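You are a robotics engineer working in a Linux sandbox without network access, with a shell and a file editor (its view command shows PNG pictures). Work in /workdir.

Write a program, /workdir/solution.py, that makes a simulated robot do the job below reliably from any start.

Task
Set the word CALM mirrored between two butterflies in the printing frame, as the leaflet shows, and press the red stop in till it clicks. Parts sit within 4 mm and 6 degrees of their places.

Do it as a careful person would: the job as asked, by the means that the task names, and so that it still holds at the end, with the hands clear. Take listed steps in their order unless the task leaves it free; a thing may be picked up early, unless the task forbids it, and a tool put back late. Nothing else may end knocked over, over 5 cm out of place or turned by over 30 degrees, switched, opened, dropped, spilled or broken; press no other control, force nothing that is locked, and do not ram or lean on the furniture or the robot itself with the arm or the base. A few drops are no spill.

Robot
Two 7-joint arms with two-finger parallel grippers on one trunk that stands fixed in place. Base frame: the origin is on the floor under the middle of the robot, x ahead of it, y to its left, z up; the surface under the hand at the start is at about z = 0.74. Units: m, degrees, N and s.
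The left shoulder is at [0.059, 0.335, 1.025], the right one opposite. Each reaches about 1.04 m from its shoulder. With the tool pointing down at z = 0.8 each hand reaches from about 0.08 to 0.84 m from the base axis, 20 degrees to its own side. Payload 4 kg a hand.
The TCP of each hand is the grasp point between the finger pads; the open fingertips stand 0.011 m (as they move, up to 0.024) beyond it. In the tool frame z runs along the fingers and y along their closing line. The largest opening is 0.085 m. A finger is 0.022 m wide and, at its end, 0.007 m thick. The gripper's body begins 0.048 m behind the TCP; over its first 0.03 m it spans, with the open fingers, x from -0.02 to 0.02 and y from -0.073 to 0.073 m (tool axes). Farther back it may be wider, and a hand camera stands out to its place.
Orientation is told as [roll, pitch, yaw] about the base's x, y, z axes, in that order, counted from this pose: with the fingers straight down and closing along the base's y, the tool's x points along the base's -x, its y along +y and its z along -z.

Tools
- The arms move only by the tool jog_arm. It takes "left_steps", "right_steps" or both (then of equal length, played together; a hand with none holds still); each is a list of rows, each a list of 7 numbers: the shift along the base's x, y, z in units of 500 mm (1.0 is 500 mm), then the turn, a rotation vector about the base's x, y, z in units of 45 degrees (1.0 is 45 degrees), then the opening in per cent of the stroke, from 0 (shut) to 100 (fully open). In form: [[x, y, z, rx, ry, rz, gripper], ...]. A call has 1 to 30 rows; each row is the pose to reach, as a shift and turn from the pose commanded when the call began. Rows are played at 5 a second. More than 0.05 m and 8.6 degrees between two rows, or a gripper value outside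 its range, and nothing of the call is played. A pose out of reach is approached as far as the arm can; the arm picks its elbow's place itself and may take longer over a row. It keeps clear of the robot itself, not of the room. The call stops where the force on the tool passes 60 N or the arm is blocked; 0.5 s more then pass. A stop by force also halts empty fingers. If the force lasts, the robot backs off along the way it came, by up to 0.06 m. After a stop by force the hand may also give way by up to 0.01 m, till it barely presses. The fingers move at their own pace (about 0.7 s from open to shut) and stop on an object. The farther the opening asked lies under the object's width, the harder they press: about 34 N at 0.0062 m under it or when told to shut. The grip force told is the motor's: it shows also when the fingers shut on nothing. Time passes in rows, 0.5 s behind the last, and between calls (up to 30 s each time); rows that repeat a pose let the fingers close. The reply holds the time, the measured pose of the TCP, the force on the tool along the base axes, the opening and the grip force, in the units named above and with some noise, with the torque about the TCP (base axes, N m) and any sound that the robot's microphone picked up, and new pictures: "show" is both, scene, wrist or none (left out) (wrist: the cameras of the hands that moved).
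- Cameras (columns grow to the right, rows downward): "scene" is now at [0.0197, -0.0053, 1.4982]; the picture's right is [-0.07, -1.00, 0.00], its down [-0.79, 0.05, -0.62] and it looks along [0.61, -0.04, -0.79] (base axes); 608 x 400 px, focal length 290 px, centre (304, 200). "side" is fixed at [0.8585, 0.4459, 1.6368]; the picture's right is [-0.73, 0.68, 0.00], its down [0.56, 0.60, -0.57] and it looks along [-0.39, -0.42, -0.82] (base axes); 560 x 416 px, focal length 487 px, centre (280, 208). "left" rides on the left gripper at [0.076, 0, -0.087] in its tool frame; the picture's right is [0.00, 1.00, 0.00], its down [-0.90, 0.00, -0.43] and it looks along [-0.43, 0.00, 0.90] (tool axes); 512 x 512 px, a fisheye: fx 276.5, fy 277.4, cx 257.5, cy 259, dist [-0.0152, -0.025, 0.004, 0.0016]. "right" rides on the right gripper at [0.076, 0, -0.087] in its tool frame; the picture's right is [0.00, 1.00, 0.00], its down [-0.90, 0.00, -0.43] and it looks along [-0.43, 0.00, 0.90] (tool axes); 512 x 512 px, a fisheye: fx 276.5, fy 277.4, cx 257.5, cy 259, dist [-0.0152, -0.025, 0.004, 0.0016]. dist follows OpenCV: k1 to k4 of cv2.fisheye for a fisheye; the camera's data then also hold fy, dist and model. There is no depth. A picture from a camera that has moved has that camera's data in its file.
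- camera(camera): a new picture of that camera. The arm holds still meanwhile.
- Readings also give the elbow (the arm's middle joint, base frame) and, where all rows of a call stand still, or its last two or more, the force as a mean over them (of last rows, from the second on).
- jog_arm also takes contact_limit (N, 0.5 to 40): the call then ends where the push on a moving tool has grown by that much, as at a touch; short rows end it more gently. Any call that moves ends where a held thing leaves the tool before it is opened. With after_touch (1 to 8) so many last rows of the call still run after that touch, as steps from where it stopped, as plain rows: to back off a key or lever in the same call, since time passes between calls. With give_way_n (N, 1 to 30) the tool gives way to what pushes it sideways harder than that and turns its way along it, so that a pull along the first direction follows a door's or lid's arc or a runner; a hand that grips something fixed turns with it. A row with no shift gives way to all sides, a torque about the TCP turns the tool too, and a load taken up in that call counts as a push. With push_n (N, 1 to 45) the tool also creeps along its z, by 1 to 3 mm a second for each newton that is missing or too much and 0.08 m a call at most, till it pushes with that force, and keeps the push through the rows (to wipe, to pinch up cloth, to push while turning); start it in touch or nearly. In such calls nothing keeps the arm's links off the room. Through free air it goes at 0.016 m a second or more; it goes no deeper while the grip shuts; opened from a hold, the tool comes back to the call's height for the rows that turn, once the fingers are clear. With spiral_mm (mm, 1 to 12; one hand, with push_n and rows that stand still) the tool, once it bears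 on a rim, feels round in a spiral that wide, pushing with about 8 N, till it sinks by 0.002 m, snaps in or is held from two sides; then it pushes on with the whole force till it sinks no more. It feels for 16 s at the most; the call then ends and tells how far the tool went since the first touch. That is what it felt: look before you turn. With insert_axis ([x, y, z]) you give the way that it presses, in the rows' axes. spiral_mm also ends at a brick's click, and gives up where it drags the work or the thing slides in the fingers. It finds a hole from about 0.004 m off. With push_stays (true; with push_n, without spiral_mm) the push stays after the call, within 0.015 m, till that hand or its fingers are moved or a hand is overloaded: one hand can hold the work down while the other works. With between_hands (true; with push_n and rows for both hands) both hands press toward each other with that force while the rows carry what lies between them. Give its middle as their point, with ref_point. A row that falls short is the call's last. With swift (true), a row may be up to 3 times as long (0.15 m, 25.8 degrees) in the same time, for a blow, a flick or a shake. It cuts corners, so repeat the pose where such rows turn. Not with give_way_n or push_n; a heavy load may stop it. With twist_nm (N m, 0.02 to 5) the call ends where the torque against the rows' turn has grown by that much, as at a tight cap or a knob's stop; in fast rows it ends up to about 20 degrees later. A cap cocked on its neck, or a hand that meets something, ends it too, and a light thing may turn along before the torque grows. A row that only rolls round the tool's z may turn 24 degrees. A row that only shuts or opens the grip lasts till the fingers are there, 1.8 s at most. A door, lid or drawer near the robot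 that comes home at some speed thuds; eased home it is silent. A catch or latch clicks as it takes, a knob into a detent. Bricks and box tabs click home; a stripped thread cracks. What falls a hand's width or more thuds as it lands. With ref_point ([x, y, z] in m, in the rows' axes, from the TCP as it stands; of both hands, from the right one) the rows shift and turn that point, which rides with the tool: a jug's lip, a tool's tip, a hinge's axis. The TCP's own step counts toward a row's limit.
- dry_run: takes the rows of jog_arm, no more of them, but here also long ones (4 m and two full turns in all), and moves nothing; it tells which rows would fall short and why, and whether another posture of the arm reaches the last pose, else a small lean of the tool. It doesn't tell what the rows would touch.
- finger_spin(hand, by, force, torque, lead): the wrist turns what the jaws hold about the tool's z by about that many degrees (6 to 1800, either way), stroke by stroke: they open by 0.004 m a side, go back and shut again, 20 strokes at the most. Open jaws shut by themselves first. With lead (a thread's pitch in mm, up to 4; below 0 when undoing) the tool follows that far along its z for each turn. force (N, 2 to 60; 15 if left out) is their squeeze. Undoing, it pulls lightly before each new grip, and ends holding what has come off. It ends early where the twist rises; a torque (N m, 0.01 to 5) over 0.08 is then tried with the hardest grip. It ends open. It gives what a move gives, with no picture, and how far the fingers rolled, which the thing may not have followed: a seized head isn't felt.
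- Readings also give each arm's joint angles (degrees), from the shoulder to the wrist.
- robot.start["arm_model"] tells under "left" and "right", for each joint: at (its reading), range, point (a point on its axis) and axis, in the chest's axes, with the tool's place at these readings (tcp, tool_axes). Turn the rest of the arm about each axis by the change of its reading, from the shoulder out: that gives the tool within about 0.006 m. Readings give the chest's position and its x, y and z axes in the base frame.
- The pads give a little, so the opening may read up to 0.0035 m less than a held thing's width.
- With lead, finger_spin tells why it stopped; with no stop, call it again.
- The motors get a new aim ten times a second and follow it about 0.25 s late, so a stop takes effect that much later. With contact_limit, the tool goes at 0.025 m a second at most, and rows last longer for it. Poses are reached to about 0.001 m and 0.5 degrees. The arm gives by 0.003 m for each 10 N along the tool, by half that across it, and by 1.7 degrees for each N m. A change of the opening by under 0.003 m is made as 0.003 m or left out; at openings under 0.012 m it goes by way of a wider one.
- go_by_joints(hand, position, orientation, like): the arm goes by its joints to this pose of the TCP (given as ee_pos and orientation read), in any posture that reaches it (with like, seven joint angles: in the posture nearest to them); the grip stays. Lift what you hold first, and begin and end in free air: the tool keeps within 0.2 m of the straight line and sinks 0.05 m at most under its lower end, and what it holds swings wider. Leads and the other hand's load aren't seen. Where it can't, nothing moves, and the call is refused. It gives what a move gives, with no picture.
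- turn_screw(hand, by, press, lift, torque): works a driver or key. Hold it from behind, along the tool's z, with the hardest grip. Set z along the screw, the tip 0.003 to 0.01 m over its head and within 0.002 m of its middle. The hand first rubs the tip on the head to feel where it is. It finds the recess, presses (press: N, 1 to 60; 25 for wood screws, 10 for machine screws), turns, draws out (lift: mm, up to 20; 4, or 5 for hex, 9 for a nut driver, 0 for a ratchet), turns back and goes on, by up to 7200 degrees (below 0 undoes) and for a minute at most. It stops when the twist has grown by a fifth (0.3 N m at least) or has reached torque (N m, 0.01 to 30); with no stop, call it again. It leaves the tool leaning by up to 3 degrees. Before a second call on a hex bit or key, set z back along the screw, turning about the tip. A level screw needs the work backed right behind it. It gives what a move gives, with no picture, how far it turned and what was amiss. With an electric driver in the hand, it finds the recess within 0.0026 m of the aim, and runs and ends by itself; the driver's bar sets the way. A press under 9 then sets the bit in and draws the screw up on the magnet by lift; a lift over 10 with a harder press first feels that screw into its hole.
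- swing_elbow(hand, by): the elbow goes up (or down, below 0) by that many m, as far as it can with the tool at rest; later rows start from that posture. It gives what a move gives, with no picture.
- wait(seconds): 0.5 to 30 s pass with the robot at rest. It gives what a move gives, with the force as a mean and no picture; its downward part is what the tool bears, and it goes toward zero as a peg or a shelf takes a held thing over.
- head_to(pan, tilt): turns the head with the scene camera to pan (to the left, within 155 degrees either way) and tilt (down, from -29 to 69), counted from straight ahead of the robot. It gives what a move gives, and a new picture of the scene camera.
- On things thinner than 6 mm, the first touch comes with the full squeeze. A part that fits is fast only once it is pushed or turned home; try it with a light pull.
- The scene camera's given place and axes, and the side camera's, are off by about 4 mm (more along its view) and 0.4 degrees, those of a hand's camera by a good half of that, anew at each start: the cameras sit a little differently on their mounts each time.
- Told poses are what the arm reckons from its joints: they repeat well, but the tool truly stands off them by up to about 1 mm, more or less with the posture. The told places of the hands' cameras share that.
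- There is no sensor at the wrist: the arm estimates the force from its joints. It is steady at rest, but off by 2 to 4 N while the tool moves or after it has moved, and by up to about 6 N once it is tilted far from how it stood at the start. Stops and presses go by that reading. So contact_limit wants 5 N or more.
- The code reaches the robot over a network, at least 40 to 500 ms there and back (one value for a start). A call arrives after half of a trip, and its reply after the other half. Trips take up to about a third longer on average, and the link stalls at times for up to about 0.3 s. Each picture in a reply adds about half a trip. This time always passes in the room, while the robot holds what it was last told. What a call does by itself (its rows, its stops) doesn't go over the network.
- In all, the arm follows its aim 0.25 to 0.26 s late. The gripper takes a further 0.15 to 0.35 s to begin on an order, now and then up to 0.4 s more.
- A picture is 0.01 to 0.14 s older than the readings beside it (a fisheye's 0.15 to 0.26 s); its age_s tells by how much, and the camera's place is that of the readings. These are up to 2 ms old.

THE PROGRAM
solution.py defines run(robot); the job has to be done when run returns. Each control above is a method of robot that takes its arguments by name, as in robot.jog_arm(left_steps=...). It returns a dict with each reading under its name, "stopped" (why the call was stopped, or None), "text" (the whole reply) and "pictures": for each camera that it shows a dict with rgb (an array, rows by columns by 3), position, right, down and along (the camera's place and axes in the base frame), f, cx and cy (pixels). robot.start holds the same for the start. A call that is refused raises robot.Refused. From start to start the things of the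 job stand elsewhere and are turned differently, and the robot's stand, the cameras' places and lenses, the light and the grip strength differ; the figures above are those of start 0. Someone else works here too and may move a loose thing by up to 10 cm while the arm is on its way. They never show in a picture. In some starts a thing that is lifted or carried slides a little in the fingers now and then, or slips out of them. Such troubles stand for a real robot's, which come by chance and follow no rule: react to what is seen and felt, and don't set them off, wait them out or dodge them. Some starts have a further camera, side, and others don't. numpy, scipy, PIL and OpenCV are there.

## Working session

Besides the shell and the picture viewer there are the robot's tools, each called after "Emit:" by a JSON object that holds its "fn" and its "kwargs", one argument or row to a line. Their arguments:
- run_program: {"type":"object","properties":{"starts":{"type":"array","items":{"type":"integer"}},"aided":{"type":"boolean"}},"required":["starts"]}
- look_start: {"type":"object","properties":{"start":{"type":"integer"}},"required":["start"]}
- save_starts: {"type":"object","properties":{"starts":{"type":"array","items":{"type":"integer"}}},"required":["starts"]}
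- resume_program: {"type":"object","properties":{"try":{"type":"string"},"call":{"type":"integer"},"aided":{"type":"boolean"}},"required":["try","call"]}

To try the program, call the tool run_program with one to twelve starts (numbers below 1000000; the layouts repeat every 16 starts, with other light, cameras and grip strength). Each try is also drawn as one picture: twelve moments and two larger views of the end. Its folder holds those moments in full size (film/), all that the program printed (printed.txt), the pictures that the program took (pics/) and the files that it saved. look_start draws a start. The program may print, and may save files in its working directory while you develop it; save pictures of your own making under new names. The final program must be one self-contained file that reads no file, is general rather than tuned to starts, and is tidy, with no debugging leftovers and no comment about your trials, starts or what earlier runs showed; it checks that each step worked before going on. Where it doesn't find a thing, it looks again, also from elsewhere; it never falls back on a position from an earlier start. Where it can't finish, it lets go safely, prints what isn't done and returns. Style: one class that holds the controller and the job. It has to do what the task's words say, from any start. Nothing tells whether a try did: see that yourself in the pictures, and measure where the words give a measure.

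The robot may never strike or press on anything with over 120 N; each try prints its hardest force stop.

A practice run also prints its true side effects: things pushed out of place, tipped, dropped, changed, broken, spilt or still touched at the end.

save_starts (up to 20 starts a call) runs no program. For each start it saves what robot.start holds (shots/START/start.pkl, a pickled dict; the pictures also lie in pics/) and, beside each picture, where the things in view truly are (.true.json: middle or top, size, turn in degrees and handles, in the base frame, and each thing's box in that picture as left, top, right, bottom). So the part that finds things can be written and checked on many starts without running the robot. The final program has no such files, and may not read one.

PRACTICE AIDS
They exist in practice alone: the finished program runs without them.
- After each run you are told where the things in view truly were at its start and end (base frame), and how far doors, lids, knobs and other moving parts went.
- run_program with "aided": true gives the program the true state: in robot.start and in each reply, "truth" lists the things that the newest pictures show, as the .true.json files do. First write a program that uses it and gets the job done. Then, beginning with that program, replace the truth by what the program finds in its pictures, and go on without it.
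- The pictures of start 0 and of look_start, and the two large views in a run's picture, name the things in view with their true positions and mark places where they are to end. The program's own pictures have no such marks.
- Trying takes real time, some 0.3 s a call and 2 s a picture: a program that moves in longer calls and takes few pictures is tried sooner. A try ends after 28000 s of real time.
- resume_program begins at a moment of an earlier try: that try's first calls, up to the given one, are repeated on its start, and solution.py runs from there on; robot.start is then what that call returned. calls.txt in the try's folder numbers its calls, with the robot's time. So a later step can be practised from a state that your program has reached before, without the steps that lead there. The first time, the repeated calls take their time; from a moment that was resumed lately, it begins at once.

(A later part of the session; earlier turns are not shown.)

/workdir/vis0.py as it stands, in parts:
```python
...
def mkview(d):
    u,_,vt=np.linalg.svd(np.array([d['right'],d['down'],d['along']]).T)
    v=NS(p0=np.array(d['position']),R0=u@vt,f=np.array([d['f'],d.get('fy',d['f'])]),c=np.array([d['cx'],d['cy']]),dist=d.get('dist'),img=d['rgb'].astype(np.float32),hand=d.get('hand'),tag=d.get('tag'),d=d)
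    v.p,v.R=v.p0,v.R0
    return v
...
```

View /workdir/v/a.png

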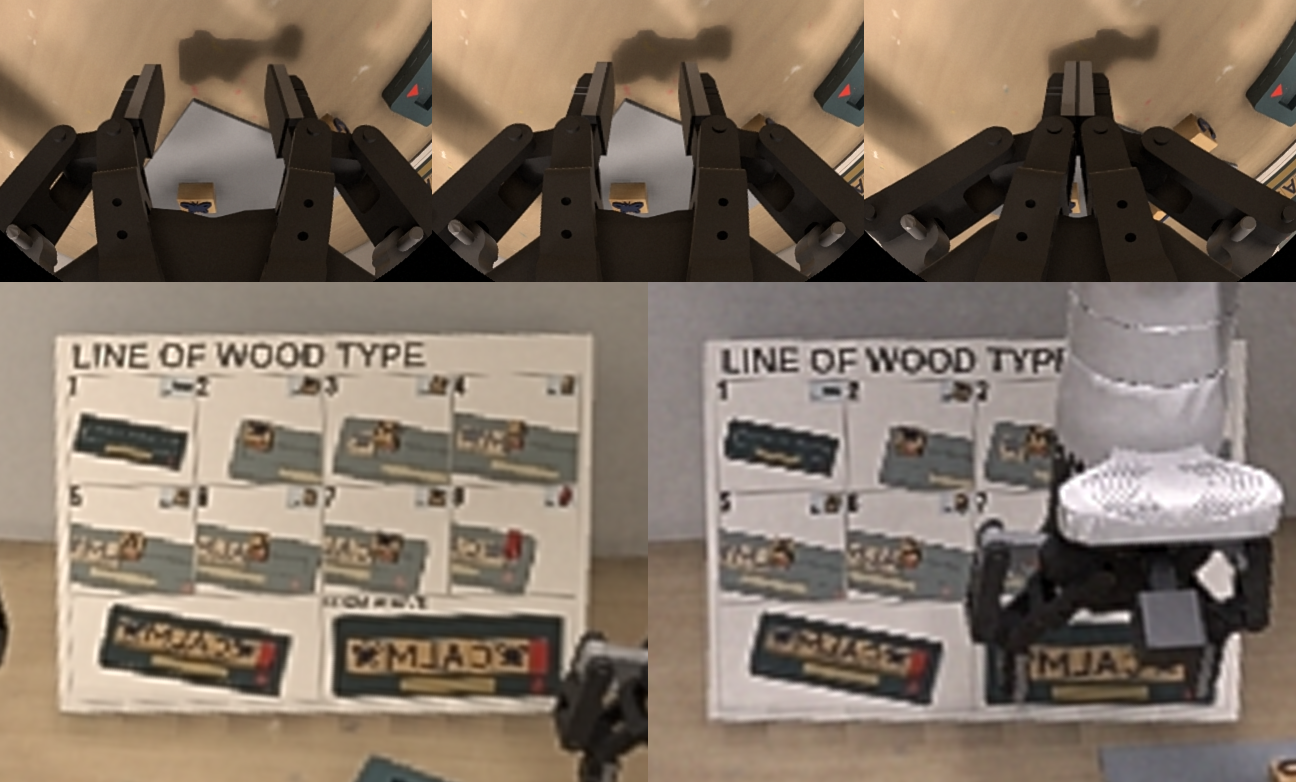

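```bash
cd /workdir; cat > p1_head.py <<'E'
"""Sets CALM, mirrored, between two butterflies in the printing frame and presses the red stop in.

Every thing is found by fitting its known shape to the edges in the hand cameras' pictures.
A part that lies on its side, or that no hand can take straight to its place, is first set
down upright on a bare spot of the table.  Units: metres and degrees, unless marked as mm.
"""
import itertools
from functools import lru_cache
from types import SimpleNamespace as Record

import cv2
import numpy as np
from scipy import ndimage, sparse

MM = 0.001
X, Y, Z = np.eye(3)

# The robot.
SIDE = {"left": 1, "right": -1}
TOOL_DOWN = np.diag([-1.0, 1.0, -1.0])
CAMERA_AT = np.array([0.076, 0.0, -0.087])
CAMERA_AXES = np.array([[0.0, -0.9026, -0.4305], [1.0, 0.0, 0.0], [0.0, -0.4305, 0.9026]])
STROKE = 0.085
FINGER_WIDTH = 0.022

# The parts: x runs along the line, y up the letter, z out of the face; the origin is the body's middle.
WIDTH = {"butterfly": 0.034, "M": 0.031, "L": 0.020, "A": 0.027, "C": 0.024, "E": 0.022, "P": 0.026, "stop": 0.016}
DEPTH, TYPE_HEIGHT, RELIEF = 0.030, 0.023, 0.003
LINE = ("butterfly", "M", "L", "A", "C", "butterfly", "stop")

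# The frame: the origin is the middle of its top, x runs toward the red mark, the label lies at -y.
FRAME_HALF = np.array([0.109, 0.040])
FRAME_HEIGHT = 0.020
SLOT_HALF = np.array([0.094, 0.0155])
SLOT_DEPTH = 0.009
LABEL = [(-45.2, -34.1), (45.2, -34.1), (45.2, -21.9), (-45.2, -21.9)]
MARK = [(78.7, -32.2), (93.3, -32.2), (86.0, -19.4)]
BOARD_HEIGHT = 0.006

# The leaflet: the origin is the middle of its lower edge, y runs away from the reader.
LEAFLET_HALF, LEAFLET_HEIGHT, LEAFLET_LEAN = 0.21, 0.265, 0.55


def arc(x, y, a, b, first, last, count):
    """Points on an ellipse."""
    return [(x + a * np.cos(t), y + b * np.sin(t)) for t in np.radians(np.linspace(first, last, count))]


def mirrored(half):
    """The closed outline of which one half is given."""
    return half + [(-x, y) for x, y in reversed(half) if x]


WING_EYE = [(10.9, 7.7), (9.3, 8.1), (7.6, 7.3), (6.5, 5.7), (6.5, 4.4), (8.0, 4.0), (9.7, 4.8), (10.9, 6.3)]
# The raised faces in mm: the outline, then its holes.
GLYPHS = {
    "butterfly": [mirrored([(0, -8.6), (1.6, -6.9), (3.8, -9.0), (6.2, -10.2), (7.9, -10.2), (9.2, -9.3), (9.9, -7.8),
                            (9.7, -6.0), (6.9, -1.2), (10.6, 1.1), (13.6, 4.5), (14.7, 7.0), (14.7, 9.0), (13.6, 10.7),
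                            (11.3, 11.6), (8.9, 11.3), (2.0, 7.6), (0, 9.2)]),
                  WING_EYE, [(-x, y) for x, y in WING_EYE]],
    "M": [mirrored([(0, -7.4), (9.1, 4.2), (9.1, -11.9), (13.3, -11.9), (13.3, 11.9), (9.3, 11.9), (0, -0.2)])],
    "L": [[(7.8, 11.9), (3.7, 11.9), (3.7, -7.7), (-7.7, -7.7), (-7.7, -11.9), (7.8, -11.9)]],
    "A": [mirrored([(4.6, -6.6), (6.8, -11.9), (11.1, -11.9), (2.2, 11.9)]), [(0, 5.2), (3.0, -2.3), (-3.0, -2.3)]],
    "C": [arc(-0.4, 0, 10.3, 11.9, -139, 139, 17) + arc(-0.4, 0, 6.1, 7.6, 142, -142, 13)],
    "E": [[(-8.8, 11.9), (-8.8, 7.7), (4.7, 7.7), (4.7, 2.1), (-6.8, 2.1), (-6.8, -2.1), (4.7, -2.1), (4.7, -7.7),
           (-8.8, -7.7), (-8.8, -11.9), (8.8, -11.9), (8.8, 11.9)]],
    "P": [arc(-0.8, 4.5, 9.9, 7.4, 90, 270, 11) + [(6.5, -2.9), (6.5, -11.9), (10.7, -11.9), (10.7, 11.9)],
          arc(-0.8, 4.5, 5.1, 3.2, 90, 270, 7) + [(6.4, 1.3), (6.4, 7.7)]],
}

# How the colour (r, g, b) changes across an edge, going outward; ANY takes every change.
ANY = (0.0, 0.0, 0.0)
INK_TO_WOOD = (1.0, 0.0, -0.6)
RED_TO_OTHER = (-1.0, 1.0, 0.0)
LABEL_TO_FRAME = (-0.5, -0.5, 0.0)
FRAME_TO_TABLE = (1.0, 0.0, -0.3)
DARK_TO_LIGHT = (0.4, 0.4, 0.2)
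E
cat > p2_vision.py <<'E'


# ---------------------------------------------------------------- geometry

def unit(v):
    return v / (np.linalg.norm(v, axis=-1, keepdims=True) + 1e-12)


def turn(vector):
    """The rotation matrix of a rotation vector in degrees."""
    return cv2.Rodrigues(np.radians(np.asarray(vector, float)))[0]


def turn_vector(matrix):
    return np.degrees(cv2.Rodrigues(np.ascontiguousarray(matrix))[0].ravel())


def rigid(axes=np.eye(3), origin=(0, 0, 0)):
    """A pose as a 4 x 4 matrix."""
    pose = np.eye(4)
    pose[:3, :3], pose[:3, 3] = axes, origin
    return pose


def inverse(pose):
    return rigid(pose[:3, :3].T, -pose[:3, :3].T @ pose[:3, 3])


def carry(pose, points):
    return points @ pose[:3, :3].T + pose[:3, 3]


def heading(vector):
    return np.degrees(np.arctan2(vector[1], vector[0]))


def grid(*axes):
    return np.stack(np.meshgrid(*axes, indexing="ij"), -1).reshape(-1, len(axes))


def half_size(kind):
    """Half the size of a part's body, without its raised face."""
    return np.array([WIDTH[kind], DEPTH, TYPE_HEIGHT - (RELIEF if kind in GLYPHS else 0)]) / 2


def box_distance(points, pose, half):
    """How far points lie outside a box; negative inside."""
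    over = np.abs(carry(inverse(pose), points)) - half
    return np.linalg.norm(np.maximum(over, 0), axis=-1) + np.minimum(over.max(-1), 0)


def tip_length(gap):
    """How far the fingertips stand beyond the TCP: they swing on links."""
    return np.sqrt(0.0571 ** 2 - (gap / 2 - 0.005) ** 2) - 0.0327


# ---------------------------------------------------------------- cameras

def make_view(picture, mount=np.eye(4), gap=None):
    """A picture with its camera; gap is the opening of the hand that carries it."""
    left, _, right = np.linalg.svd(np.array([picture["right"], picture["down"], picture["along"]]).T)
    told = rigid(left @ right, picture["position"])
    return Record(image=np.asarray(picture["rgb"], np.float32), pose=told @ mount, gap=gap,
                  tool=told @ inverse(rigid(CAMERA_AXES, CAMERA_AT)), dist=picture.get("dist"),
                  focal=np.array([picture["f"], picture.get("fy", picture["f"])]),
                  centre=np.array([picture["cx"], picture["cy"]]))


def project(view, points):
    local = carry(inverse(view.pose), points)
    if view.dist is None:
        return view.centre + view.focal * local[..., :2] / np.maximum(local[..., 2:], 1e-6)
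    radius = np.hypot(local[..., 0], local[..., 1]) + 1e-12
    angle = np.arctan2(radius, local[..., 2])
    bent = angle * np.polyval([*view.dist[::-1], 1.0], angle ** 2)
    return view.centre + view.focal * local[..., :2] * (bent / radius)[..., None]


def sample(image, pixels, mode=cv2.INTER_LINEAR):
    """The picture's values at a table of pixels."""
    return cv2.remap(image, pixels.astype(np.float32), None, mode, borderMode=cv2.BORDER_REPLICATE)


def in_sight(view, pixels):
    """Which pixels lie in the picture and are not covered by the camera's own hand."""
    if not hasattr(view, "open"):
        view.open = np.zeros(view.image.shape[:2], np.uint8)
        view.open[3:-3, 3:-3] = 1
        if view.gap is not None:
            lens = cv2.circle(np.zeros_like(view.open), tuple(view.centre.astype(int)), 268, 1, -1)
            view.open &= lens
            inner, tip = view.gap / 2 - 0.4 * MM, tip_length(view.gap)
            boxes = [grid((-0.0115, 0.0115), (inner, inner + 0.009), (tip - 0.04, tip + 0.5 * MM)),
                     grid((-0.009, 0.009), (inner + 0.007, inner + 0.017), (tip - 0.04, tip - 0.008)),
                     grid((-0.02, 0.02), (inner + 0.003, 0.085), (-0.06, tip - 0.034))]
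            for corners in boxes + [box * (1, -1, 1) for box in boxes]:
                outline = project(view, carry(view.tool, corners))
                cv2.fillConvexPoly(view.open, cv2.convexHull(outline.round().astype(np.int32)), 0)
            view.open[int(view.centre[1] + 0.5 * view.focal[1]):] = 0
    column = np.clip(pixels[..., 0].round().astype(int), 0, view.open.shape[1] - 1)
    row = np.clip(pixels[..., 1].round().astype(int), 0, view.open.shape[0] - 1)
    return view.open[row, column] > 0


def flatten(view, xs, ys, z):
    """The picture laid on a level plane, indexed by x and y, and where it is valid."""
    pixels = project(view, grid(xs, ys, [z])).reshape(len(xs), len(ys), 2)
    return sample(view.image, pixels), in_sight(view, pixels)


# ---------------------------------------------------------------- shapes

def trace(polygon, pitch, hole=False):
    """Points along a polygon given in mm, with their directions and outward normals."""
    corners = np.array(polygon, np.float32)
    if (cv2.contourArea(corners, oriented=True) > 0) == hole:
        corners = corners[::-1]
    corners = np.c_[corners * MM, np.zeros(len(corners))]
    sides = np.roll(corners, -1, 0) - corners
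    ends = np.r_[0, np.cumsum(np.linalg.norm(sides, axis=1))]
    at = np.arange(pitch / 2, ends[-1], pitch)
    index = np.searchsorted(ends, at) - 1
    along = unit(sides)[index]
    return corners[index] + along * (at - ends[index])[:, None], along, np.cross(along, Z)


@lru_cache(None)
def part_model(kind, pitch):
    """The edges of a part's body, and the outline and mask of its raised face."""
    rounding = (0.4 if kind in GLYPHS else 1.5) * MM
    half = half_size(kind) - rounding
    edges = []
    for axis, first, second in itertools.product(range(3), (-1, 1), (-1, 1)):
        along, one, other = np.eye(3)[axis], first * np.eye(3)[axis - 1], second * np.eye(3)[axis - 2]
        count = round(2 * half[axis] / pitch)
        edges += [((one + other + along * at) * half, along, one, other) for at in np.linspace(-1, 1, count + 2)[1:-1]]
    model = Record(rounding=rounding, edges=np.array(edges).transpose(1, 0, 2), top=half_size(kind)[2])
    if kind in GLYPHS:
        rings = [trace(ring, 0.7 * pitch, hole=i > 0) for i, ring in enumerate(GLYPHS[kind])]
        model.glyph = [np.vstack(arrays) for arrays in zip(*rings)]
        model.mask = cv2.fillPoly(np.zeros((201, 201), np.uint8),
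                                  [np.round((np.array(ring) * 5 + 100) * 16).astype(np.int32) for ring in GLYPHS[kind]], 1, shift=4)
    return model


def inked(model, points, slope):
    """Whether a ray from points on the body's top, rising with that slope, meets the raised face."""
    hit = False
    for height in (0, RELIEF / 3, 2 * RELIEF / 3, RELIEF):
        cell = np.clip((points[..., :2] + slope * height) * 5000 + 100.5, 0, 200).astype(int)
        hit = hit | (model.mask[cell[..., 1], cell[..., 0]] > 0)
    return hit


def part_edges(kind, eyes, pitch):
    """The edges of a part as seen from each of several eyes, all in the part's own axes."""
    model = part_model(kind, pitch)
    core, along, one, other = model.edges
    ray = unit(eyes[:, None] - core)
    facing = np.stack([(ray * one).sum(-1), (ray * other).sum(-1)])
    crease = facing.min(0) > 0
    across = unit(np.cross(along, ray))
    across *= np.sign((across * (one + other)).sum(-1, keepdims=True))
    points = core + model.rounding * np.where(crease[..., None], unit(one + other), across)
    seen = (facing.max(0) > 0) & (~crease | (facing.min(0) > 0.2))
    if kind not in GLYPHS:
        colour = np.where(crease[..., None], ANY, RED_TO_OTHER)
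        return Record(points=points, along=np.broadcast_to(along, points.shape), outward=across, colour=colour, seen=seen)
    slope = ray[..., :2] / np.maximum(ray[..., 2:], 0.05)
    seen &= ~((core[:, 2] > model.top - MM) & (ray[..., 2] > 0) & inked(model, points, slope))
    flat, tangent, normal = model.glyph
    ray = unit(eyes[:, None] - flat - Z * model.top)
    slope = ray[..., :2] / np.maximum(ray[..., 2:], 0.05)
    height = np.where((ray * normal).sum(-1, keepdims=True) > 0, 0, RELIEF)
    beside = (flat + normal * MM)[:, :2] - slope * height
    clear = (ray[..., 2] > 0.25) & ~inked(model, beside, slope)
    clear &= (np.abs(beside) < half_size(kind)[:2] + 0.5 * MM).all(-1)
    raised = flat + Z * (model.top + height)
    joined = np.concatenate([points, raised], 1)
    colour = np.vstack([np.tile(ANY, (len(core), 1)), np.tile(INK_TO_WOOD, (len(flat), 1))])
    return Record(points=joined, along=np.broadcast_to(np.vstack([along, tangent]), joined.shape),
                  outward=np.concatenate([across, np.broadcast_to(normal, raised.shape)], 1),
                  colour=np.broadcast_to(colour, joined.shape), seen=np.concatenate([seen, clear], 1))


def frame_edges(eye):
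    """The frame's label and mark, and the edges of its top that stand against the table."""
    rim = trace(grid((-1, 1), (-1, 1))[[0, 2, 3, 1]] * FRAME_HALF / MM, 4 * MM)
    keep = ((np.abs(rim[0][:, :2]) < FRAME_HALF - 8 * MM).any(1)) & ((unit(eye - rim[0]) * rim[2]).sum(1) < -0.03)
    pieces = [(trace(LABEL, 2 * MM), LABEL_TO_FRAME), (trace(MARK, 1.5 * MM), RED_TO_OTHER),
              ([array[keep] for array in rim], FRAME_TO_TABLE)]
    return [np.vstack(arrays) for arrays in zip(*[(*piece, np.tile(colour, (len(piece[0]), 1))) for piece, colour in pieces])]


def finger_edges():
    """The outline of the open fingertips as the hand's camera sees it, in the tool's axes."""
    lines = []
    for first, last, outward in FINGER_OUTLINE:
        points = np.linspace(first, last, 8) * MM
        for flip in ((1, 1, 1), (1, -1, 1)):
            lines += [(point * flip, unit(points[-1] - points[0]) * flip, np.multiply(outward, flip), DARK_TO_LIGHT) for point in points]
    return list(np.array(lines).transpose(1, 0, 2))


def visible_edges(view, kind, pose, covers=()):
    """A thing's edges that the view shows: points, directions, outward normals and colour changes."""
    eye = carry(inverse(pose), view.pose[:3, 3])
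    if kind == "fingers":
        points, along, outward, colour = finger_edges()
    elif kind == "frame":
        points, along, outward, colour = frame_edges(eye)
    else:
        edges = part_edges(kind, eye[None], 2 * MM)
        points, along, outward, colour = (a[edges.seen] for a in (edges.points, edges.along, edges.outward, edges.colour))
    points, along, outward = carry(pose, points), along @ pose[:3, :3].T, outward @ pose[:3, :3].T
    keep = in_sight(view, project(view, points)) | (kind == "fingers")
    for cover, half in covers:
        start = carry(inverse(cover), points)
        ray = carry(inverse(cover), view.pose[:3, 3]) - start + 1e-9
        ends = np.sort([(-half - start) / ray, (half - start) / ray], 0)
        keep &= np.maximum(ends[0].max(1), 0) >= ends[1].min(1)
    return points[keep], along[keep], outward[keep], colour[keep]


# ---------------------------------------------------------------- fitting

def measure_edges(view, points, along, outward, colour, reach):
    """Looks across each edge for the colour change: its offset in pixels, its strength, and the offset's slope in space."""
    pixels = project(view, points)
    slope = np.stack([(project(view, points + 1e-4 * axis) - pixels) / 1e-4 for axis in np.eye(3)], -1)
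    tangent = unit(np.einsum("nij,nj->ni", slope, along))
    normal = tangent[:, ::-1] * (-1, 1)
    normal *= np.where(np.einsum("ni,nij,nj->n", normal, slope, outward) < 0, -1, 1)[:, None]
    steps = np.arange(-reach - 1.5, reach + 1.51, 0.5)
    line = pixels[:, None] + normal[:, None] * steps[:, None]
    profile = sum(sample(view.image, line + k * tangent[:, None], cv2.INTER_CUBIC) for k in (-1, 0, 1)) / 3
    profile = ndimage.gaussian_filter1d(profile, 1.0, axis=1)
    change = (profile[:, 2:] - profile[:, :-2]) / (profile.mean((1, 2)) + 15)[:, None, None]
    plain = np.sqrt(change.mean(-1) ** 2 + 2 * (change[..., 0] - change[..., 2]) ** 2)
    strength = np.where(colour.any(1)[:, None], np.einsum("nsc,nc->ns", change, colour), plain)
    before, peak, after = strength[:, :-2], strength[:, 1:-1], strength[:, 2:]
    steps = steps[2:-2]
    merit = np.sqrt(np.maximum(peak, 0)) * (peak >= before) * (peak > after) * np.exp(-(steps / (reach + 0.5)) ** 2)
    rows, best = np.arange(len(points)), merit.argmax(1)
    before, peak, after = before[rows, best], peak[rows, best], after[rows, best]
    offset = steps[best] + 0.25 * np.clip((after - before) / np.maximum(2 * peak - before - after, 1e-6), -1, 1)
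    weight = (merit[rows, best] > 0) * peak ** 2 / (peak ** 2 + 0.03 ** 2)
    return offset, weight, np.einsum("ni,nij->nj", normal, slope)


def fit_pose(views, kind, pose, reaches=(5, 4, 3, 2, 1.5, 1.5), leeway=(8, 8, 8, 20, 20, 20), covers=()):
    """Moves a thing onto its edges in the views; leeway tells how far (mm, degrees) it may be off along its axes."""
    start, prior = pose, np.diag(1 / np.square(leeway))
    for reach in reaches:
        moved = inverse(start) @ pose
        matrix, vector = prior.copy(), -prior @ np.r_[moved[:3, 3] / MM, turn_vector(moved[:3, :3])]
        slopes, offsets, weights = [], [], []
        for view in views:
            edges = visible_edges(view, kind, pose, covers)
            if len(edges[0]):
                offset, weight, slope = measure_edges(view, *edges, reach)
                twist = np.cross(edges[0] - pose[:3, 3], slope)
                slopes.append(np.hstack([slope @ pose[:3, :3] * MM, np.radians(twist @ pose[:3, :3])]))
                offsets.append(offset)
                weights.append(weight * np.where(edges[3].any(1), 1.0, 0.5))
        if not slopes:
            break
        slopes, offsets, weights = np.vstack(slopes), np.concatenate(offsets), np.concatenate(weights)
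        step = np.zeros(6)
        for _ in range(4):
            robust = weights / (1 + ((offsets - slopes @ step) / (0.35 * reach)) ** 2)
            step = np.linalg.solve(matrix + slopes.T * robust @ slopes, vector + slopes.T * robust @ offsets)
        pose = pose @ rigid(turn(step[3:]), step[:3] * MM)
    return pose


def support(views, kind, pose, covers=()):
    """How well (0 to 1) the views bear out a thing's edges, and the share of plain and of coloured edges in that."""
    hits, coloured = [np.zeros(0)], [np.zeros(0, bool)]
    for view in views:
        edges = visible_edges(view, kind, pose, covers)
        if len(edges[0]):
            offset, weight, _ = measure_edges(view, *edges, 2)
            hits.append(weight * np.exp(-(offset / 1.1) ** 2))
            coloured.append(edges[3].any(1))
    hits, coloured = np.concatenate(hits), np.concatenate(coloured)
    return Record(all=hits.sum() / (len(hits) + 5), plain=hits[~coloured].sum() / ((~coloured).sum() + 3),
                  coloured=hits[coloured].sum() / (coloured.sum() + 3))


def face_match(view, kind, pose):
    """How well (-1 to 1) a block's face shows its glyph, and how squarely (0 to 1) the view sees that face."""
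    model, half = part_model(kind, 2 * MM), half_size(kind)
    points = grid(np.arange(-half[0] + MM, half[0] - 0.9 * MM, MM), np.arange(-half[1] + MM, half[1] - 0.9 * MM, MM), [half[2]])
    ray = unit(carry(inverse(pose), view.pose[:3, 3]) - points)
    pixels = project(view, carry(pose, points))
    keep = in_sight(view, pixels)
    if ray[:, 2].mean() < 0.3 or keep.mean() < 0.6:
        return 0.0, 0.0
    wood = ~inked(model, points, ray[:, :2] / ray[:, 2:])[keep]
    colour = np.log(sample(view.image, pixels[None, keep])[0] + 8)
    return correlation(wood * 1.0, colour[:, 0] - 0.65 * colour[:, 2]), ray[:, 2].mean()


def correlation(a, b):
    a, b = a - a.mean(), b - b.mean()
    return a @ b / np.sqrt((a @ a + 1e-6) * (b @ b + 0.03 ** 2 * len(b)))


def redness(view, point):
    colour = sample(view.image, project(view, point + grid((-3 * MM, 3 * MM), (-3 * MM, 3 * MM), [0]))[None])[0].mean(0)
    return np.log((colour[0] + 8) / (colour[1] + 8))


def judge(views, kind, pose, covers=()):
    """A part with a score (0 to 1) for how well it explains the views, and whether its glyph was read."""
    edges = support(views, kind, pose, covers)
    if kind not in GLYPHS:
        return Record(kind=kind, pose=pose, score=0.75 * edges.coloured + 0.25 * edges.plain, read=edges.coloured > 0.55)
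    matches, squarely = np.array([face_match(view, kind, pose) for view in views]).T
    weight = squarely ** 2
    if not weight.any():
        return Record(kind=kind, pose=pose, score=0.75 * edges.plain, read=False)
    glyph = matches @ weight / weight.sum()
    share = 0.7 * min(1.0, weight.sum() / 0.3)
    score = share * (0.7 * glyph + 0.3 * edges.coloured) + (1 - share) * edges.plain
    return Record(kind=kind, pose=pose, score=score, read=glyph > 0.68 and weight.sum() > 0.2)


# ---------------------------------------------------------------- searching

@lru_cache(None)
def resting_poses(kind):
    """The ways in which a part can lie: axes, and the height of its middle over the ground."""
    faces = [np.eye(3), turn(90 * X), turn(90 * Y)]
    if kind in GLYPHS:
        faces += [turn(-90 * X), turn(-90 * Y), turn(180 * X)]
    leans = [np.eye(3)] + [turn(18 * turn(a * Z) @ X) for a in range(0, 360, 60)]
    axes, heights = [], []
    for i, face in enumerate(faces):
        for lean in leans if i == 0 or kind not in GLYPHS else leans[:1]:
            for yaw in range(0, 360 if kind in GLYPHS else 180, 10):
                axes.append(lean @ turn(yaw * Z) @ face)
                heights.append(np.abs(face[2]) @ half_size(kind) + (RELIEF if face[2, 2] < -0.5 else 0))
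    return np.array(axes), np.array(heights)


def edge_maps(image, valid):
    """Unit gradients of a flattened picture: for plain edges (as doubled angles), for ink and for red."""
    logs = cv2.GaussianBlur(np.log(image + 8), (0, 0), 0.9)
    gx, gy = np.gradient(logs, axis=(0, 1))
    mix = np.array([[0.33, 0.33, 0.33], [1.3, 0, -1.3]], np.float32).T
    ax, ay = gx @ mix, gy @ mix
    energy = (ax ** 2 + ay ** 2).sum(-1) + 0.03 ** 2
    maps = [(ax ** 2 - ay ** 2).sum(-1) / energy, 2 * (ax * ay).sum(-1) / energy]
    for colour in (INK_TO_WOOD, RED_TO_OTHER):
        size = np.sqrt((gx @ colour) ** 2 + (gy @ colour) ** 2 + 0.05 ** 2)
        maps += [gx @ colour / size, gy @ colour / size]
    return np.array(maps, np.float32) * cv2.erode(valid.astype(np.uint8), np.ones((3, 3)))


def search_parts(views, spot, ground, kinds, span=10, keep=3):
    """Tries every resting pose of these kinds around a spot and gives the best fit of each kind, best first."""
    cell, radius = 1.5 * MM, 24
    centre, size, shifts = np.r_[spot[:2], ground + 0.012], 2 * radius + 1, 2 * span + 1
    steps = np.arange(-radius - span, radius + span + 1) * cell
    views = [view for view in views if in_sight(view, project(view, centre))]
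    stacks = []
    for view in views:
        maps = edge_maps(*flatten(view, centre[0] + steps, centre[1] + steps, centre[2]))
        stacks.append(np.lib.stride_tricks.sliding_window_view(maps, (shifts, shifts), (1, 2)).reshape(-1, shifts ** 2))
    found = []
    for kind in kinds if views else ():
        axes, heights = resting_poses(kind)
        origins = np.c_[np.zeros((len(axes), 2)), heights - 0.012]
        total = weight = 0
        for view, stack in zip(views, stacks):
            eye = view.pose[:3, 3] - centre
            edges = part_edges(kind, np.einsum("hji,hj->hi", axes, eye - origins), 4 * MM)
            points, along, outward = (a @ axes.transpose(0, 2, 1) for a in (edges.points, edges.along, edges.outward))
            ray = points + origins[:, None] - eye
            index = np.clip(np.round((eye - ray * eye[2] / ray[..., 2:])[..., :2] / cell) + radius, 0, size - 1).astype(int)
            normal = np.cross(along, ray)
            normal = unit(normal[..., :2] * np.sign((normal * outward).sum(-1, keepdims=True)))[edges.seen]
            coloured = edges.colour.any(-1)[edges.seen]
            doubled = np.c_[normal[:, 0] ** 2 - normal[:, 1] ** 2, 2 * normal[:, 0] * normal[:, 1]]
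            layer = np.where(coloured, 2 if kind in GLYPHS else 4, 0)[:, None] + (0, 1)
            columns = layer * size ** 2 + (index[edges.seen] @ (size, 1))[:, None]
            template = sparse.csr_matrix((np.where(coloured[:, None], normal, doubled).astype(np.float32).ravel(), columns.ravel(),
                                          np.r_[0, 2 * np.cumsum(edges.seen.sum(1))]), (len(axes), len(stack)))
            total = total + ndimage.maximum_filter((template @ stack).reshape(-1, shifts, shifts), (1, 2, 2))
            weight = weight + edges.seen.sum(1)
        total = total.reshape(len(axes), -1) / (weight[:, None] + 25 * len(views))
        merit, fits = total.max(1), []
        for _ in range(keep):
            best = merit.argmax()
            shift = (np.array(divmod(total[best].argmax(), shifts)) - span - 0.5) * cell
            pose = fit_pose(views, kind, rigid(axes[best], centre + origins[best] + np.r_[shift, 0]))
            fits.append(judge(views, kind, pose))
            merit[np.einsum("hij,ij->h", axes, axes[best]) > 2.85] = -1
        found.append(max(fits, key=lambda fit: fit.score))
    return sorted(found, key=lambda fit: -fit.score)


def scan_pattern(view, channel, points, values, yaws, xs, ys):
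    """Finds a pattern of light and dark points on a grid of level places and turns: its pose and correlation."""
    cell = xs[1] - xs[0]
    pad = int(np.linalg.norm(points[:, :2], axis=1).max() / cell) + 2
    layers = {}
    for z in np.unique(points[:, 2]):
        image, valid = flatten(view, xs[0] + np.arange(-pad, len(xs) + pad) * cell, ys[0] + np.arange(-pad, len(ys) + pad) * cell, z)
        shade = cv2.GaussianBlur(np.log(image[..., channel] + 25), (0, 0), 0.6)
        layers[z] = np.where(valid, shade, shade[valid].mean() if valid.any() else 0)
    values, best = unit(values - values.mean()).astype(np.float32), (-1.0, None)
    for yaw in yaws:
        product, total, squares = np.zeros((3, len(xs), len(ys)), np.float32)
        for (i, j, _), z, value in zip(np.round(points @ turn(yaw * Z).T / cell).astype(int) + pad, points[:, 2], values):
            window = layers[z][i:i + len(xs), j:j + len(ys)]
            product += value * window
            total += window
            squares += window * window
        score = product / np.sqrt(np.maximum(squares - total ** 2 / len(values), 0) + 0.1 ** 2 * len(values))
        i, j = np.unravel_index(score.argmax(), score.shape)
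        best = max(best, (float(score[i, j]), rigid(turn(yaw * Z), (xs[i], ys[j], 0))), key=lambda pair: pair[0])
    return best[1], best[0]


def scan_frame(view, table, xs, ys):
    """The frame's rough pose in one view: a dark body with a light label and mark, on a light table."""
    body = np.vstack([grid(np.linspace(-100, 100, 15), (22, 33)), grid((-100, -80, -60, 58, 70, 102), (-33, -22)),
                      grid((-102, 102), (-10, 0, 10))])
    light = np.vstack([grid(np.linspace(-41, 41, 12), [-28]), [(86, -28)] * 3])
    around = np.vstack([grid(np.linspace(-100, 100, 12), (-55, 55)), grid((-124, 124), (-30, -10, 10, 30))])
    points = np.vstack([body, light, around]) * MM
    values = np.r_[[0.0] * len(body), [1.0] * len(light), [0.8] * len(around)]
    pose, score = scan_pattern(view, 0, np.c_[points, np.full(len(points), table + FRAME_HEIGHT)], values, range(0, 360, 4), xs, ys)
    return rigid(origin=Z * (table + FRAME_HEIGHT)) @ pose, score


def scan_leaflet(view, table, xs, ys):
    """The leaflet's rough pose in one view: white margins round its dark pictures, over the table."""
    dark = np.vstack([grid(np.linspace(20, 180, 8), (20, 66)), [(-165, 45), (-165, 66), (-130, 72), (-40, 22), (-70, 20), (-45, 56)],
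                      grid((-180, -160, -140, -120), [208])])
    white = np.vstack([grid(np.linspace(-200, 200, 14), [4]), grid((-200, -188, -14, -4), (20, 45, 66)),
                       grid((-180, -160, -140, -120), (180, 245)), grid((120, 160, 195), [280])])
    below = grid(np.linspace(-200, 200, 14), [-12])
    flat = np.vstack([dark, white, below]) * MM
    rise = np.maximum(flat[:, 1], 0) / np.hypot(1, LEAFLET_LEAN)
    points = np.c_[flat[:, 0], rise * LEAFLET_LEAN + np.minimum(flat[:, 1], 0), table + rise]
    values = np.r_[[0.0] * len(dark), [1.0] * len(white), [0.6] * len(below)]
    pose, score = scan_pattern(view, 2, points, values, range(-136, -43, 2), xs, ys)
    return rigid(origin=Z * table) @ pose, score
E
cat > p1b.py <<'E'
FINGER_OUTLINE=[]
E
cat > dv.py <<'E'
import pickle,json,glob,time
exec(open('p1_head.py').read()); 
if 'FINGER_OUTLINE' not in globals(): exec(open('p1b.py').read())
exec(compile(open('p2_vision.py').read(),'p2_vision.py','exec'))
np.set_printoptions(precision=2,suppress=True,linewidth=200)
def truth(s):
    th={}
    for f in glob.glob(f'shots/{s%16}/pics/*.true.json'):
        for t in json.load(open(f))['things']: th[(t['name'],tuple(t['centre']))]=t
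    return list(th.values())
def kind_of(n): return 'butterfly' if n[0]=='b' else 'stop' if n[0]=='e' else n[7].upper() if n.startswith('letter') else n
def save(f,rgb): cv2.imwrite(f,np.clip(rgb[:,:,::-1],0,255).astype(np.uint8))
def load(run,mounts=None):
    V=[]
    for d in pickle.load(open(f'runs/{run}/views.pkl','rb')):
        h=d['hand']; v=make_view(d,mounts[h] if mounts else np.eye(4),d['last'][h+'_finger_gap']); v.hand=h; v.tag=d['tag']; v.d=d; V.append(v)
    return V
def draw(v,kind,pose,half=45,sc=3,covers=()):
    c=project(v,pose[:3,3]).round().astype(int); o=c-half
    im=cv2.warpAffine(v.image,np.array([[sc,0,-o[0]*sc],[0,sc,-o[1]*sc]],float),(2*half*sc,2*half*sc),flags=cv2.INTER_CUBIC).clip(0,255).astype(np.uint8)
    e=visible_edges(v,kind,pose,covers)
    for u,col in zip(project(v,e[0]),e[3]): cv2.circle(im,tuple(((u-o)*sc).round().astype(int)),1,(0,255,0) if col.any() else (0,255,255),-1)
    return im
E
cat > t5.py <<'E'
from dv import *
for s in range(16):
    P=pickle.load(open(f'shots/{s}/start.pkl','rb'))['pictures']; v=make_view(P['scene']); T={t['name']:t for t in truth(s)}
    t0=time.time()
    p,sc=scan_frame(v,0.74,np.arange(0.3,0.95,0.004),np.arange(-0.5,0.5,0.004)); f=T['printing frame']
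    q,sq=scan_leaflet(v,0.74,np.arange(0.55,1.1,0.004),np.arange(-0.55,0.55,0.004)); l=T.get('wood type leaflet')
    print(s,round(sc,2),(p[:2,3]-f['centre'][:2])*1000,round((heading(p[:,0])-f['yaw']+180)%360-180),'|',round(sq,2),q[:2,3],round(heading(q[:,0])),l and (l['centre'][0]-0.0965,l['centre'][1],l['yaw']),round(time.time()-t0,1),
      'min gap',round(min(-carry(inverse(q),np.array(t['centre']))[1] for t in truth(s) if t['size'][0]<.05 and abs(carry(inverse(q),np.array(t['centre']))[0])<0.25),3),round(-carry(inverse(q),carry(p,grid((-.109,.109),(-.04,.04),[0])))[:,1].max(),3))
E
python3 t5.py
```

```text
0 0.94 [1. 2.] -3 | 0.88 [ 0.79 -0.07] -86 (0.7795, -0.065, -87.0) 0.6 min gap 0.249 0.073
1 0.89 [-6.  2.] 1 | 0.8 [ 0.8  -0.02] -96 None 0.7 min gap 0.161 0.022
2 0.93 [10. -4.] 2 | 0.93 [ 0.79 -0.18] -84 None 0.7 min gap 0.101 0.06
3 0.93 [ 7. -6.] 2 | 0.76 [ 0.87 -0.09] -102 None 0.7 min gap 0.073 0.111
4 0.95 [-8. 14.] -1 | 0.94 [0.87 0.06] -90 None 0.6 min gap 0.07 0.124
5 0.93 [-5. -3.] 1 | 0.81 [ 0.86 -0.24] -88 None 0.6 min gap 0.195 0.044
6 0.9 [-4.  3.] -1 | 0.92 [ 0.81 -0.07] -94 None 0.7 min gap 0.115 0.095
7 0.93 [ 3. -1.] 0 | 0.94 [0.77 0.05] -86 None 0.6 min gap 0.098 0.101
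8 0.92 [17.  3.] 0 | 0.83 [0.81 0.06] -92 None 0.6 min gap 0.135 0.029
9 0.92 [-5.  9.] 0 | 0.62 [ 0.83 -0.23] -80 (0.8085, 0.104, -91.0) 0.7 min gap 0.155 0.072
10 0.94 [-5. -2.] 0 | 0.95 [ 0.75 -0.06] -82 None 0.7 min gap 0.159 0.074
11 0.94 [-4.  9.] 0 | 0.94 [ 0.78 -0.01] -84 None 0.6 min gap 0.062 0.092
12 0.93 [1. 8.] -1 | 0.95 [ 0.82 -0.13] -90 None 0.7 min gap 0.142 0.09
13 0.92 [-9.  2.] 3 | 0.91 [ 0.79 -0.11] -96 (0.7875, -0.114, -94.0) 0.6 min gap 0.072 0.134
14 0.93 [-2.  6.] 2 | 0.83 [ 0.75 -0.12] -92 (0.7454999999999999, -0.126, -89.0) 0.7 min gap 0.112 0.073
15 0.91 [4. 9.] 0 | 0.92 [0.87 0.08] -88 None 0.7 min gap 0.116 0.045
```

```bash
cd /workdir; cat > t6.py <<'E'
from dv import *
import dv
M=pickle.load(open('mounts.pkl','rb'))
runs={0:'004_start0',14:'004_start14',2:'004_start2',11:'004_start11',13:'006_start13'}
data=[]
for s,r in runs.items():
    ms={h:rigid(turn(np.degrees(M[s,h][3:])),M[s,h][:3]) for h in SIDE}
    V=load(r,ms)
    for h in SIDE: data.append((s,h,ms[h],[v for v in V if v.hand==h and v.tag=='frame']))
# check the nominal mount
A=[]
for s,h,m,vs in data:
    for v in vs:
        L=v.d['last']; o=L[h+'_orientation']; T=rigid(turn(o[2]*Z)@turn(o[1]*Y)@turn(o[0]*X)@TOOL_DOWN,L[h+'_ee_pos']); D=inverse(T)@v.tool; A.append(np.r_[D[:3,3]*1000,turn_vector(D[:3,:3])])
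print('tool from camera vs told',np.median(A,0),np.std(A,0))
lines=[[np.array(a,float),np.array(b,float),np.array(o,float)] for a,b,o in [((9,44,10.7),(9,48,10.7),(1,0,0)),((6,43,10.7),(-7,43,10.7),(0,-1,0)),((-11,43,7),(-11,43,-16),(0,-1,0)),((11,49,7.5),(11,49,2.5),(0,1,0))]]
for it in range(5):
    dv.FINGER_OUTLINE[:]=[tuple(l) for l in lines]
    O=[];W=[];S=[]
    for s,h,m,vs in data:
        for v in vs:
            e=visible_edges(v,'fingers',v.tool); o,w,sl=measure_edges(v,*e,4 if it<2 else 2); O.append(o/(sl*e[2]).sum(1)*1000)
    O=np.array(O).reshape(len(data),-1,4,2,8); med=np.median(O,1)
    for k in range(4):
        a,b=np.polyfit(np.linspace(0,1,8),med[:,k].mean((0,1)),1); lines[k][0]+=lines[k][2]*b; lines[k][1]+=lines[k][2]*(a+b)
print([(tuple(a.round(2).tolist()),tuple(b.round(2).tolist()),tuple(o.astype(int).tolist())) for a,b,o in lines])
print(med.mean(-1).reshape(len(data),-1)); print(med.mean((0,2)))
for s,h,m,vs in data:
    # finger-only calibration
    ws=[]
    for v in vs:
        w=make_view(v.d,gap=v.gap); w.pose=inverse(w.tool)@w.pose; ws.append(w)
    cam=rigid(CAMERA_AXES,CAMERA_AT)
    p=fit_pose(ws,'fingers',np.eye(4),reaches=(14,10,6,4,2,1.5,1.5),leeway=(5,5,5,.01,.01,.01))
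    mm=inverse(cam)@inverse(p)@cam
    print(s,h,m[:3,3]*1000,turn_vector(m[:3,:3]),'| finger',mm[:3,3]*1000,'diff at tips',(carry(cam@mm@inverse(m)@inverse(cam),np.array([0,0,.02]))-[0,0,.02])*1000,round(support(ws,'fingers',p).all,2))
E
python3 t6.py
```

```text
tool from camera vs told [-0.1   0.26  0.26  0.02  0.01  0.  ] [0.48 0.49 0.28 0.04 0.05 0.05]
[((9.07, 44.0, 10.7), (9.12, 48.0, 10.7), (1, 0, 0)), ((6.0, 42.67, 10.7), (-7.0, 42.75, 10.7), (0, -1, 0)), ((-11.0, 43.04, 7.0), (-11.0, 43.03, -16.0), (0, -1, 0)), ((11.0, 49.47, 7.5), (11.0, 49.59, 2.5), (0, 1, 0))]
[[-0.01  0.12 -0.17  0.04 -0.25  0.09  0.22 -0.09]
 [ 0.5   0.27  0.23  0.08 -0.09 -0.03  0.21  0.13]
 [ 0.09 -0.08 -0.24  0.08 -0.34  0.23  0.37 -0.22]
 [-0.75  0.18  0.06 -0.14  0.39 -0.3  -0.21  0.31]
 [ 0.59  0.34  0.21  0.41 -0.17  0.18 -0.09 -0.37]
 [-0.76 -0.53 -0.41 -0.19  0.12  0.07 -0.35 -0.24]
 [ 0.16  0.   -0.14  0.24 -0.15  0.22  0.31 -0.05]
 [-0.65 -0.5  -0.18 -0.09  0.16  0.16 -0.23 -0.3 ]
 [ 0.84  0.09  0.01  0.28 -0.43  0.21  0.59 -0.  ]
 [-0.12  0.21  0.02 -0.09  0.18 -0.25 -0.2   0.22]]
[[ 0.02  0.03  0.01 -0.04 -0.08 -0.02  0.04  0.03]
 [-0.02  0.01  0.   -0.    0.01  0.01  0.04 -0.05]
 [-0.02  0.01 -0.    0.02 -0.    0.   -0.01 -0.  ]
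 [-0.08  0.02  0.04  0.04  0.03  0.   -0.02 -0.04]]
0 left [ 0.77 -0.69 -3.32] [-0.13 -0.27 -0.16] | finger [ 0.14 -0.42 -3.16] diff at tips [-0.05 -0.08  0.22] 0.88
0 right [-0.57  0.38  1.27] [-0.43  0.16 -0.37] | finger [0.08 1.49 0.83] diff at tips [-0.02  0.14 -0.31] 0.82
14 left [-0.38  0.46  2.39] [-0.44  0.19 -0.09] | finger [-0.15  1.36  2.33] diff at tips [ 0.03 -0.21  0.14] 0.93
14 right [ 1.46 -1.86  5.72] [-0.12  0.1   0.48] | finger [ 1.52 -1.83  5.82] diff at tips [0.12 0.05 0.23] 0.8
2 left [ 0.55  1.54 -5.12] [-0.08  0.42 -0.15] | finger [ 1.5   1.95 -6.06] diff at tips [ 0.2  -0.09 -0.92] 0.93
2 right [-2.39  2.11 -3.4 ] [ 0.11 -0.04  0.35] | finger [-2.78  1.36 -2.78] diff at tips [ 0.21 -0.16  0.75] 0.88
11 left [ 0.17  1.78 -1.82] [-0.14 -0.02  0.21] | finger [-0.22  2.14 -1.94] diff at tips [-0.01 -0.27 -0.07] 0.82
11 right [-1.98 -1.15 -2.55] [-0.11  0.18 -0.17] | finger [-1.46 -1.4  -2.43] diff at tips [0.36 0.03 0.37] 0.91
13 left [ 0.66 -1.08  0.32] [-0.39  0.27 -0.22] | finger [ 1.19  0.11 -0.06] diff at tips [-0.17 -0.17 -0.33] 0.83
13 right [ 0.43 -0.26  0.  ] [-0.49  0.22  0.19] | finger [ 0.92  0.74 -0.21] diff at tips [0.1  0.07 0.03] 0.94
```

```bash
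cd /workdir; cat > t7.py <<'E'
from dv import *
for r in ('004_start0','004_start11'):
  V=load(r)
  for v in V[:6]+V[15:23]:
    h=v.hand; L=v.d['last']; o=L[h+'_orientation']; T=rigid(turn(o[2]*Z)@turn(o[1]*Y)@turn(o[0]*X)@TOOL_DOWN,L[h+'_ee_pos']); D=inverse(T)@v.tool
    print(h,o,'tool',D[:3,3]*1000,turn_vector(D[:3,:3]),'world',(v.tool[:3,3]-T[:3,3])*1000)
E
python3 t7.py
```

```text
left [0.2, 0.0, -38.9] tool [0.27 0.17 0.12] [ 0.03  0.02 -0.01] world [-0.1   0.3  -0.12]
left [0.0, 9.1, -39.1] tool [0.38 0.49 0.27] [-0.02 -0.02 -0.1 ] world [-0.01  0.65 -0.2 ]
left [-0.1, -0.3, 31.4] tool [0.05 0.52 0.55] [ 0.    0.11 -0.  ] world [-0.31  0.41 -0.55]
left [-0.1, 0.2, 101.3] tool [-0.56  0.27  0.18] [-0.01  0.09 -0.08] world [-0.37  0.5  -0.19]
left [0.2, -20.1, 31.3] tool [-0.18  0.64  0.34] [ 0.02  0.04 -0.06] world [-0.09  0.69 -0.26]
left [0.3, -0.2, -12.1] tool [-0.04 -0.    0.39] [ 0.06  0.04 -0.09] world [ 0.04 -0.01 -0.39]
right [-0.1, 0.1, 23.8] tool [-0.72  0.49  0.64] [ 0.07  0.01 -0.05] world [ 0.46  0.74 -0.64]
right [0.1, 19.8, 24.2] tool [-0.91  0.65  0.31] [ 0.06 -0.   -0.01] world [ 0.41  0.9  -0.6 ]
right [0.1, 0.3, -45.8] tool [0.3  0.44 0.67] [ 0.09 -0.03 -0.11] world [ 0.11  0.53 -0.66]
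right [-0.2, 0.1, -115.7] tool [ 0.14 -0.08  0.82] [-0.05 -0.09 -0.12] world [-0.01  0.17 -0.82]
right [0.0, -20.2, -45.7] tool [0.08 0.71 0.21] [ 0.01 -0.05  0.01] world [ 0.5   0.5  -0.22]
right [-0.5, 0.0, 4.8] tool [-0.4   1.19  0.47] [ 0.05  0.06 -0.07] world [ 0.3   1.22 -0.48]
right [0.2, -0.1, -6.7] tool [-0.28  0.53  0.4 ] [ 0.02  0.02 -0.09] world [ 0.34  0.5  -0.4 ]
right [-0.2, 0.2, 10.2] tool [-0.83  0.78  0.51] [-0.03  0.03 -0.06] world [ 0.68  0.91 -0.51]
left [0.0, 0.0, -31.5] tool [-0.17  0.29 -0.05] [ 0.05 -0.04  0.03] world [0.29 0.16 0.05]
left [-0.1, 20.2, -31.9] tool [0.25 0.21 0.17] [ 0.06 -0.03  0.01] world [-0.14  0.34 -0.07]
left [-0.1, 0.1, 38.0] tool [-0.5   0.25  0.38] [ 0.04  0.04 -0.02] world [ 0.24  0.51 -0.38]
left [-0.2, -0.1, 108.4] tool [-0.79 -0.01  0.35] [-0.02  0.06  0.01] world [-0.24  0.76 -0.35]
left [0.4, -20.2, 38.5] tool [-0.03  0.36  0.38] [ 0.08  0.02 -0.01] world [-0.1   0.38 -0.35]
left [0.0, 0.0, -10.5] tool [-0.38  0.23 -0.07] [-0.02  0.02 -0.05] world [0.42 0.15 0.07]
right [-0.1, 0.0, 33.0] tool [-0.35  0.67  0.42] [0.1  0.02 0.07] world [-0.07  0.76 -0.42]
right [0.0, 18.5, 32.9] tool [-0.71  0.5   0.26] [0.09 0.07 0.03] world [ 0.22  0.74 -0.47]
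right [0.0, 0.3, -37.5] tool [0.04 0.16 0.56] [ 0.09 -0.03  0.02] world [ 0.07  0.15 -0.56]
right [-0.1, 0.1, -107.3] tool [ 0.44 -0.29  0.23] [-0.   -0.   -0.04] world [-0.15  0.51 -0.23]
right [0.1, -20.3, -37.2] tool [-0.11  0.6   0.19] [ 0.04 -0.05  0.02] world [ 0.49  0.38 -0.14]
right [0.0, -0.1, 2.7] tool [-0.33  0.8   0.36] [ 0.14 -0.01  0.04] world [ 0.29  0.82 -0.36]
right [-0.2, -0.2, -9.2] tool [-0.46  0.79  0.37] [0.15 0.03 0.06] world [ 0.58  0.7  -0.37]
right [-0.1, 0.4, -7.1] tool [-0.23  0.8   0.1 ] [ 0.08 -0.1   0.02] world [ 0.32  0.76 -0.1 ]
```

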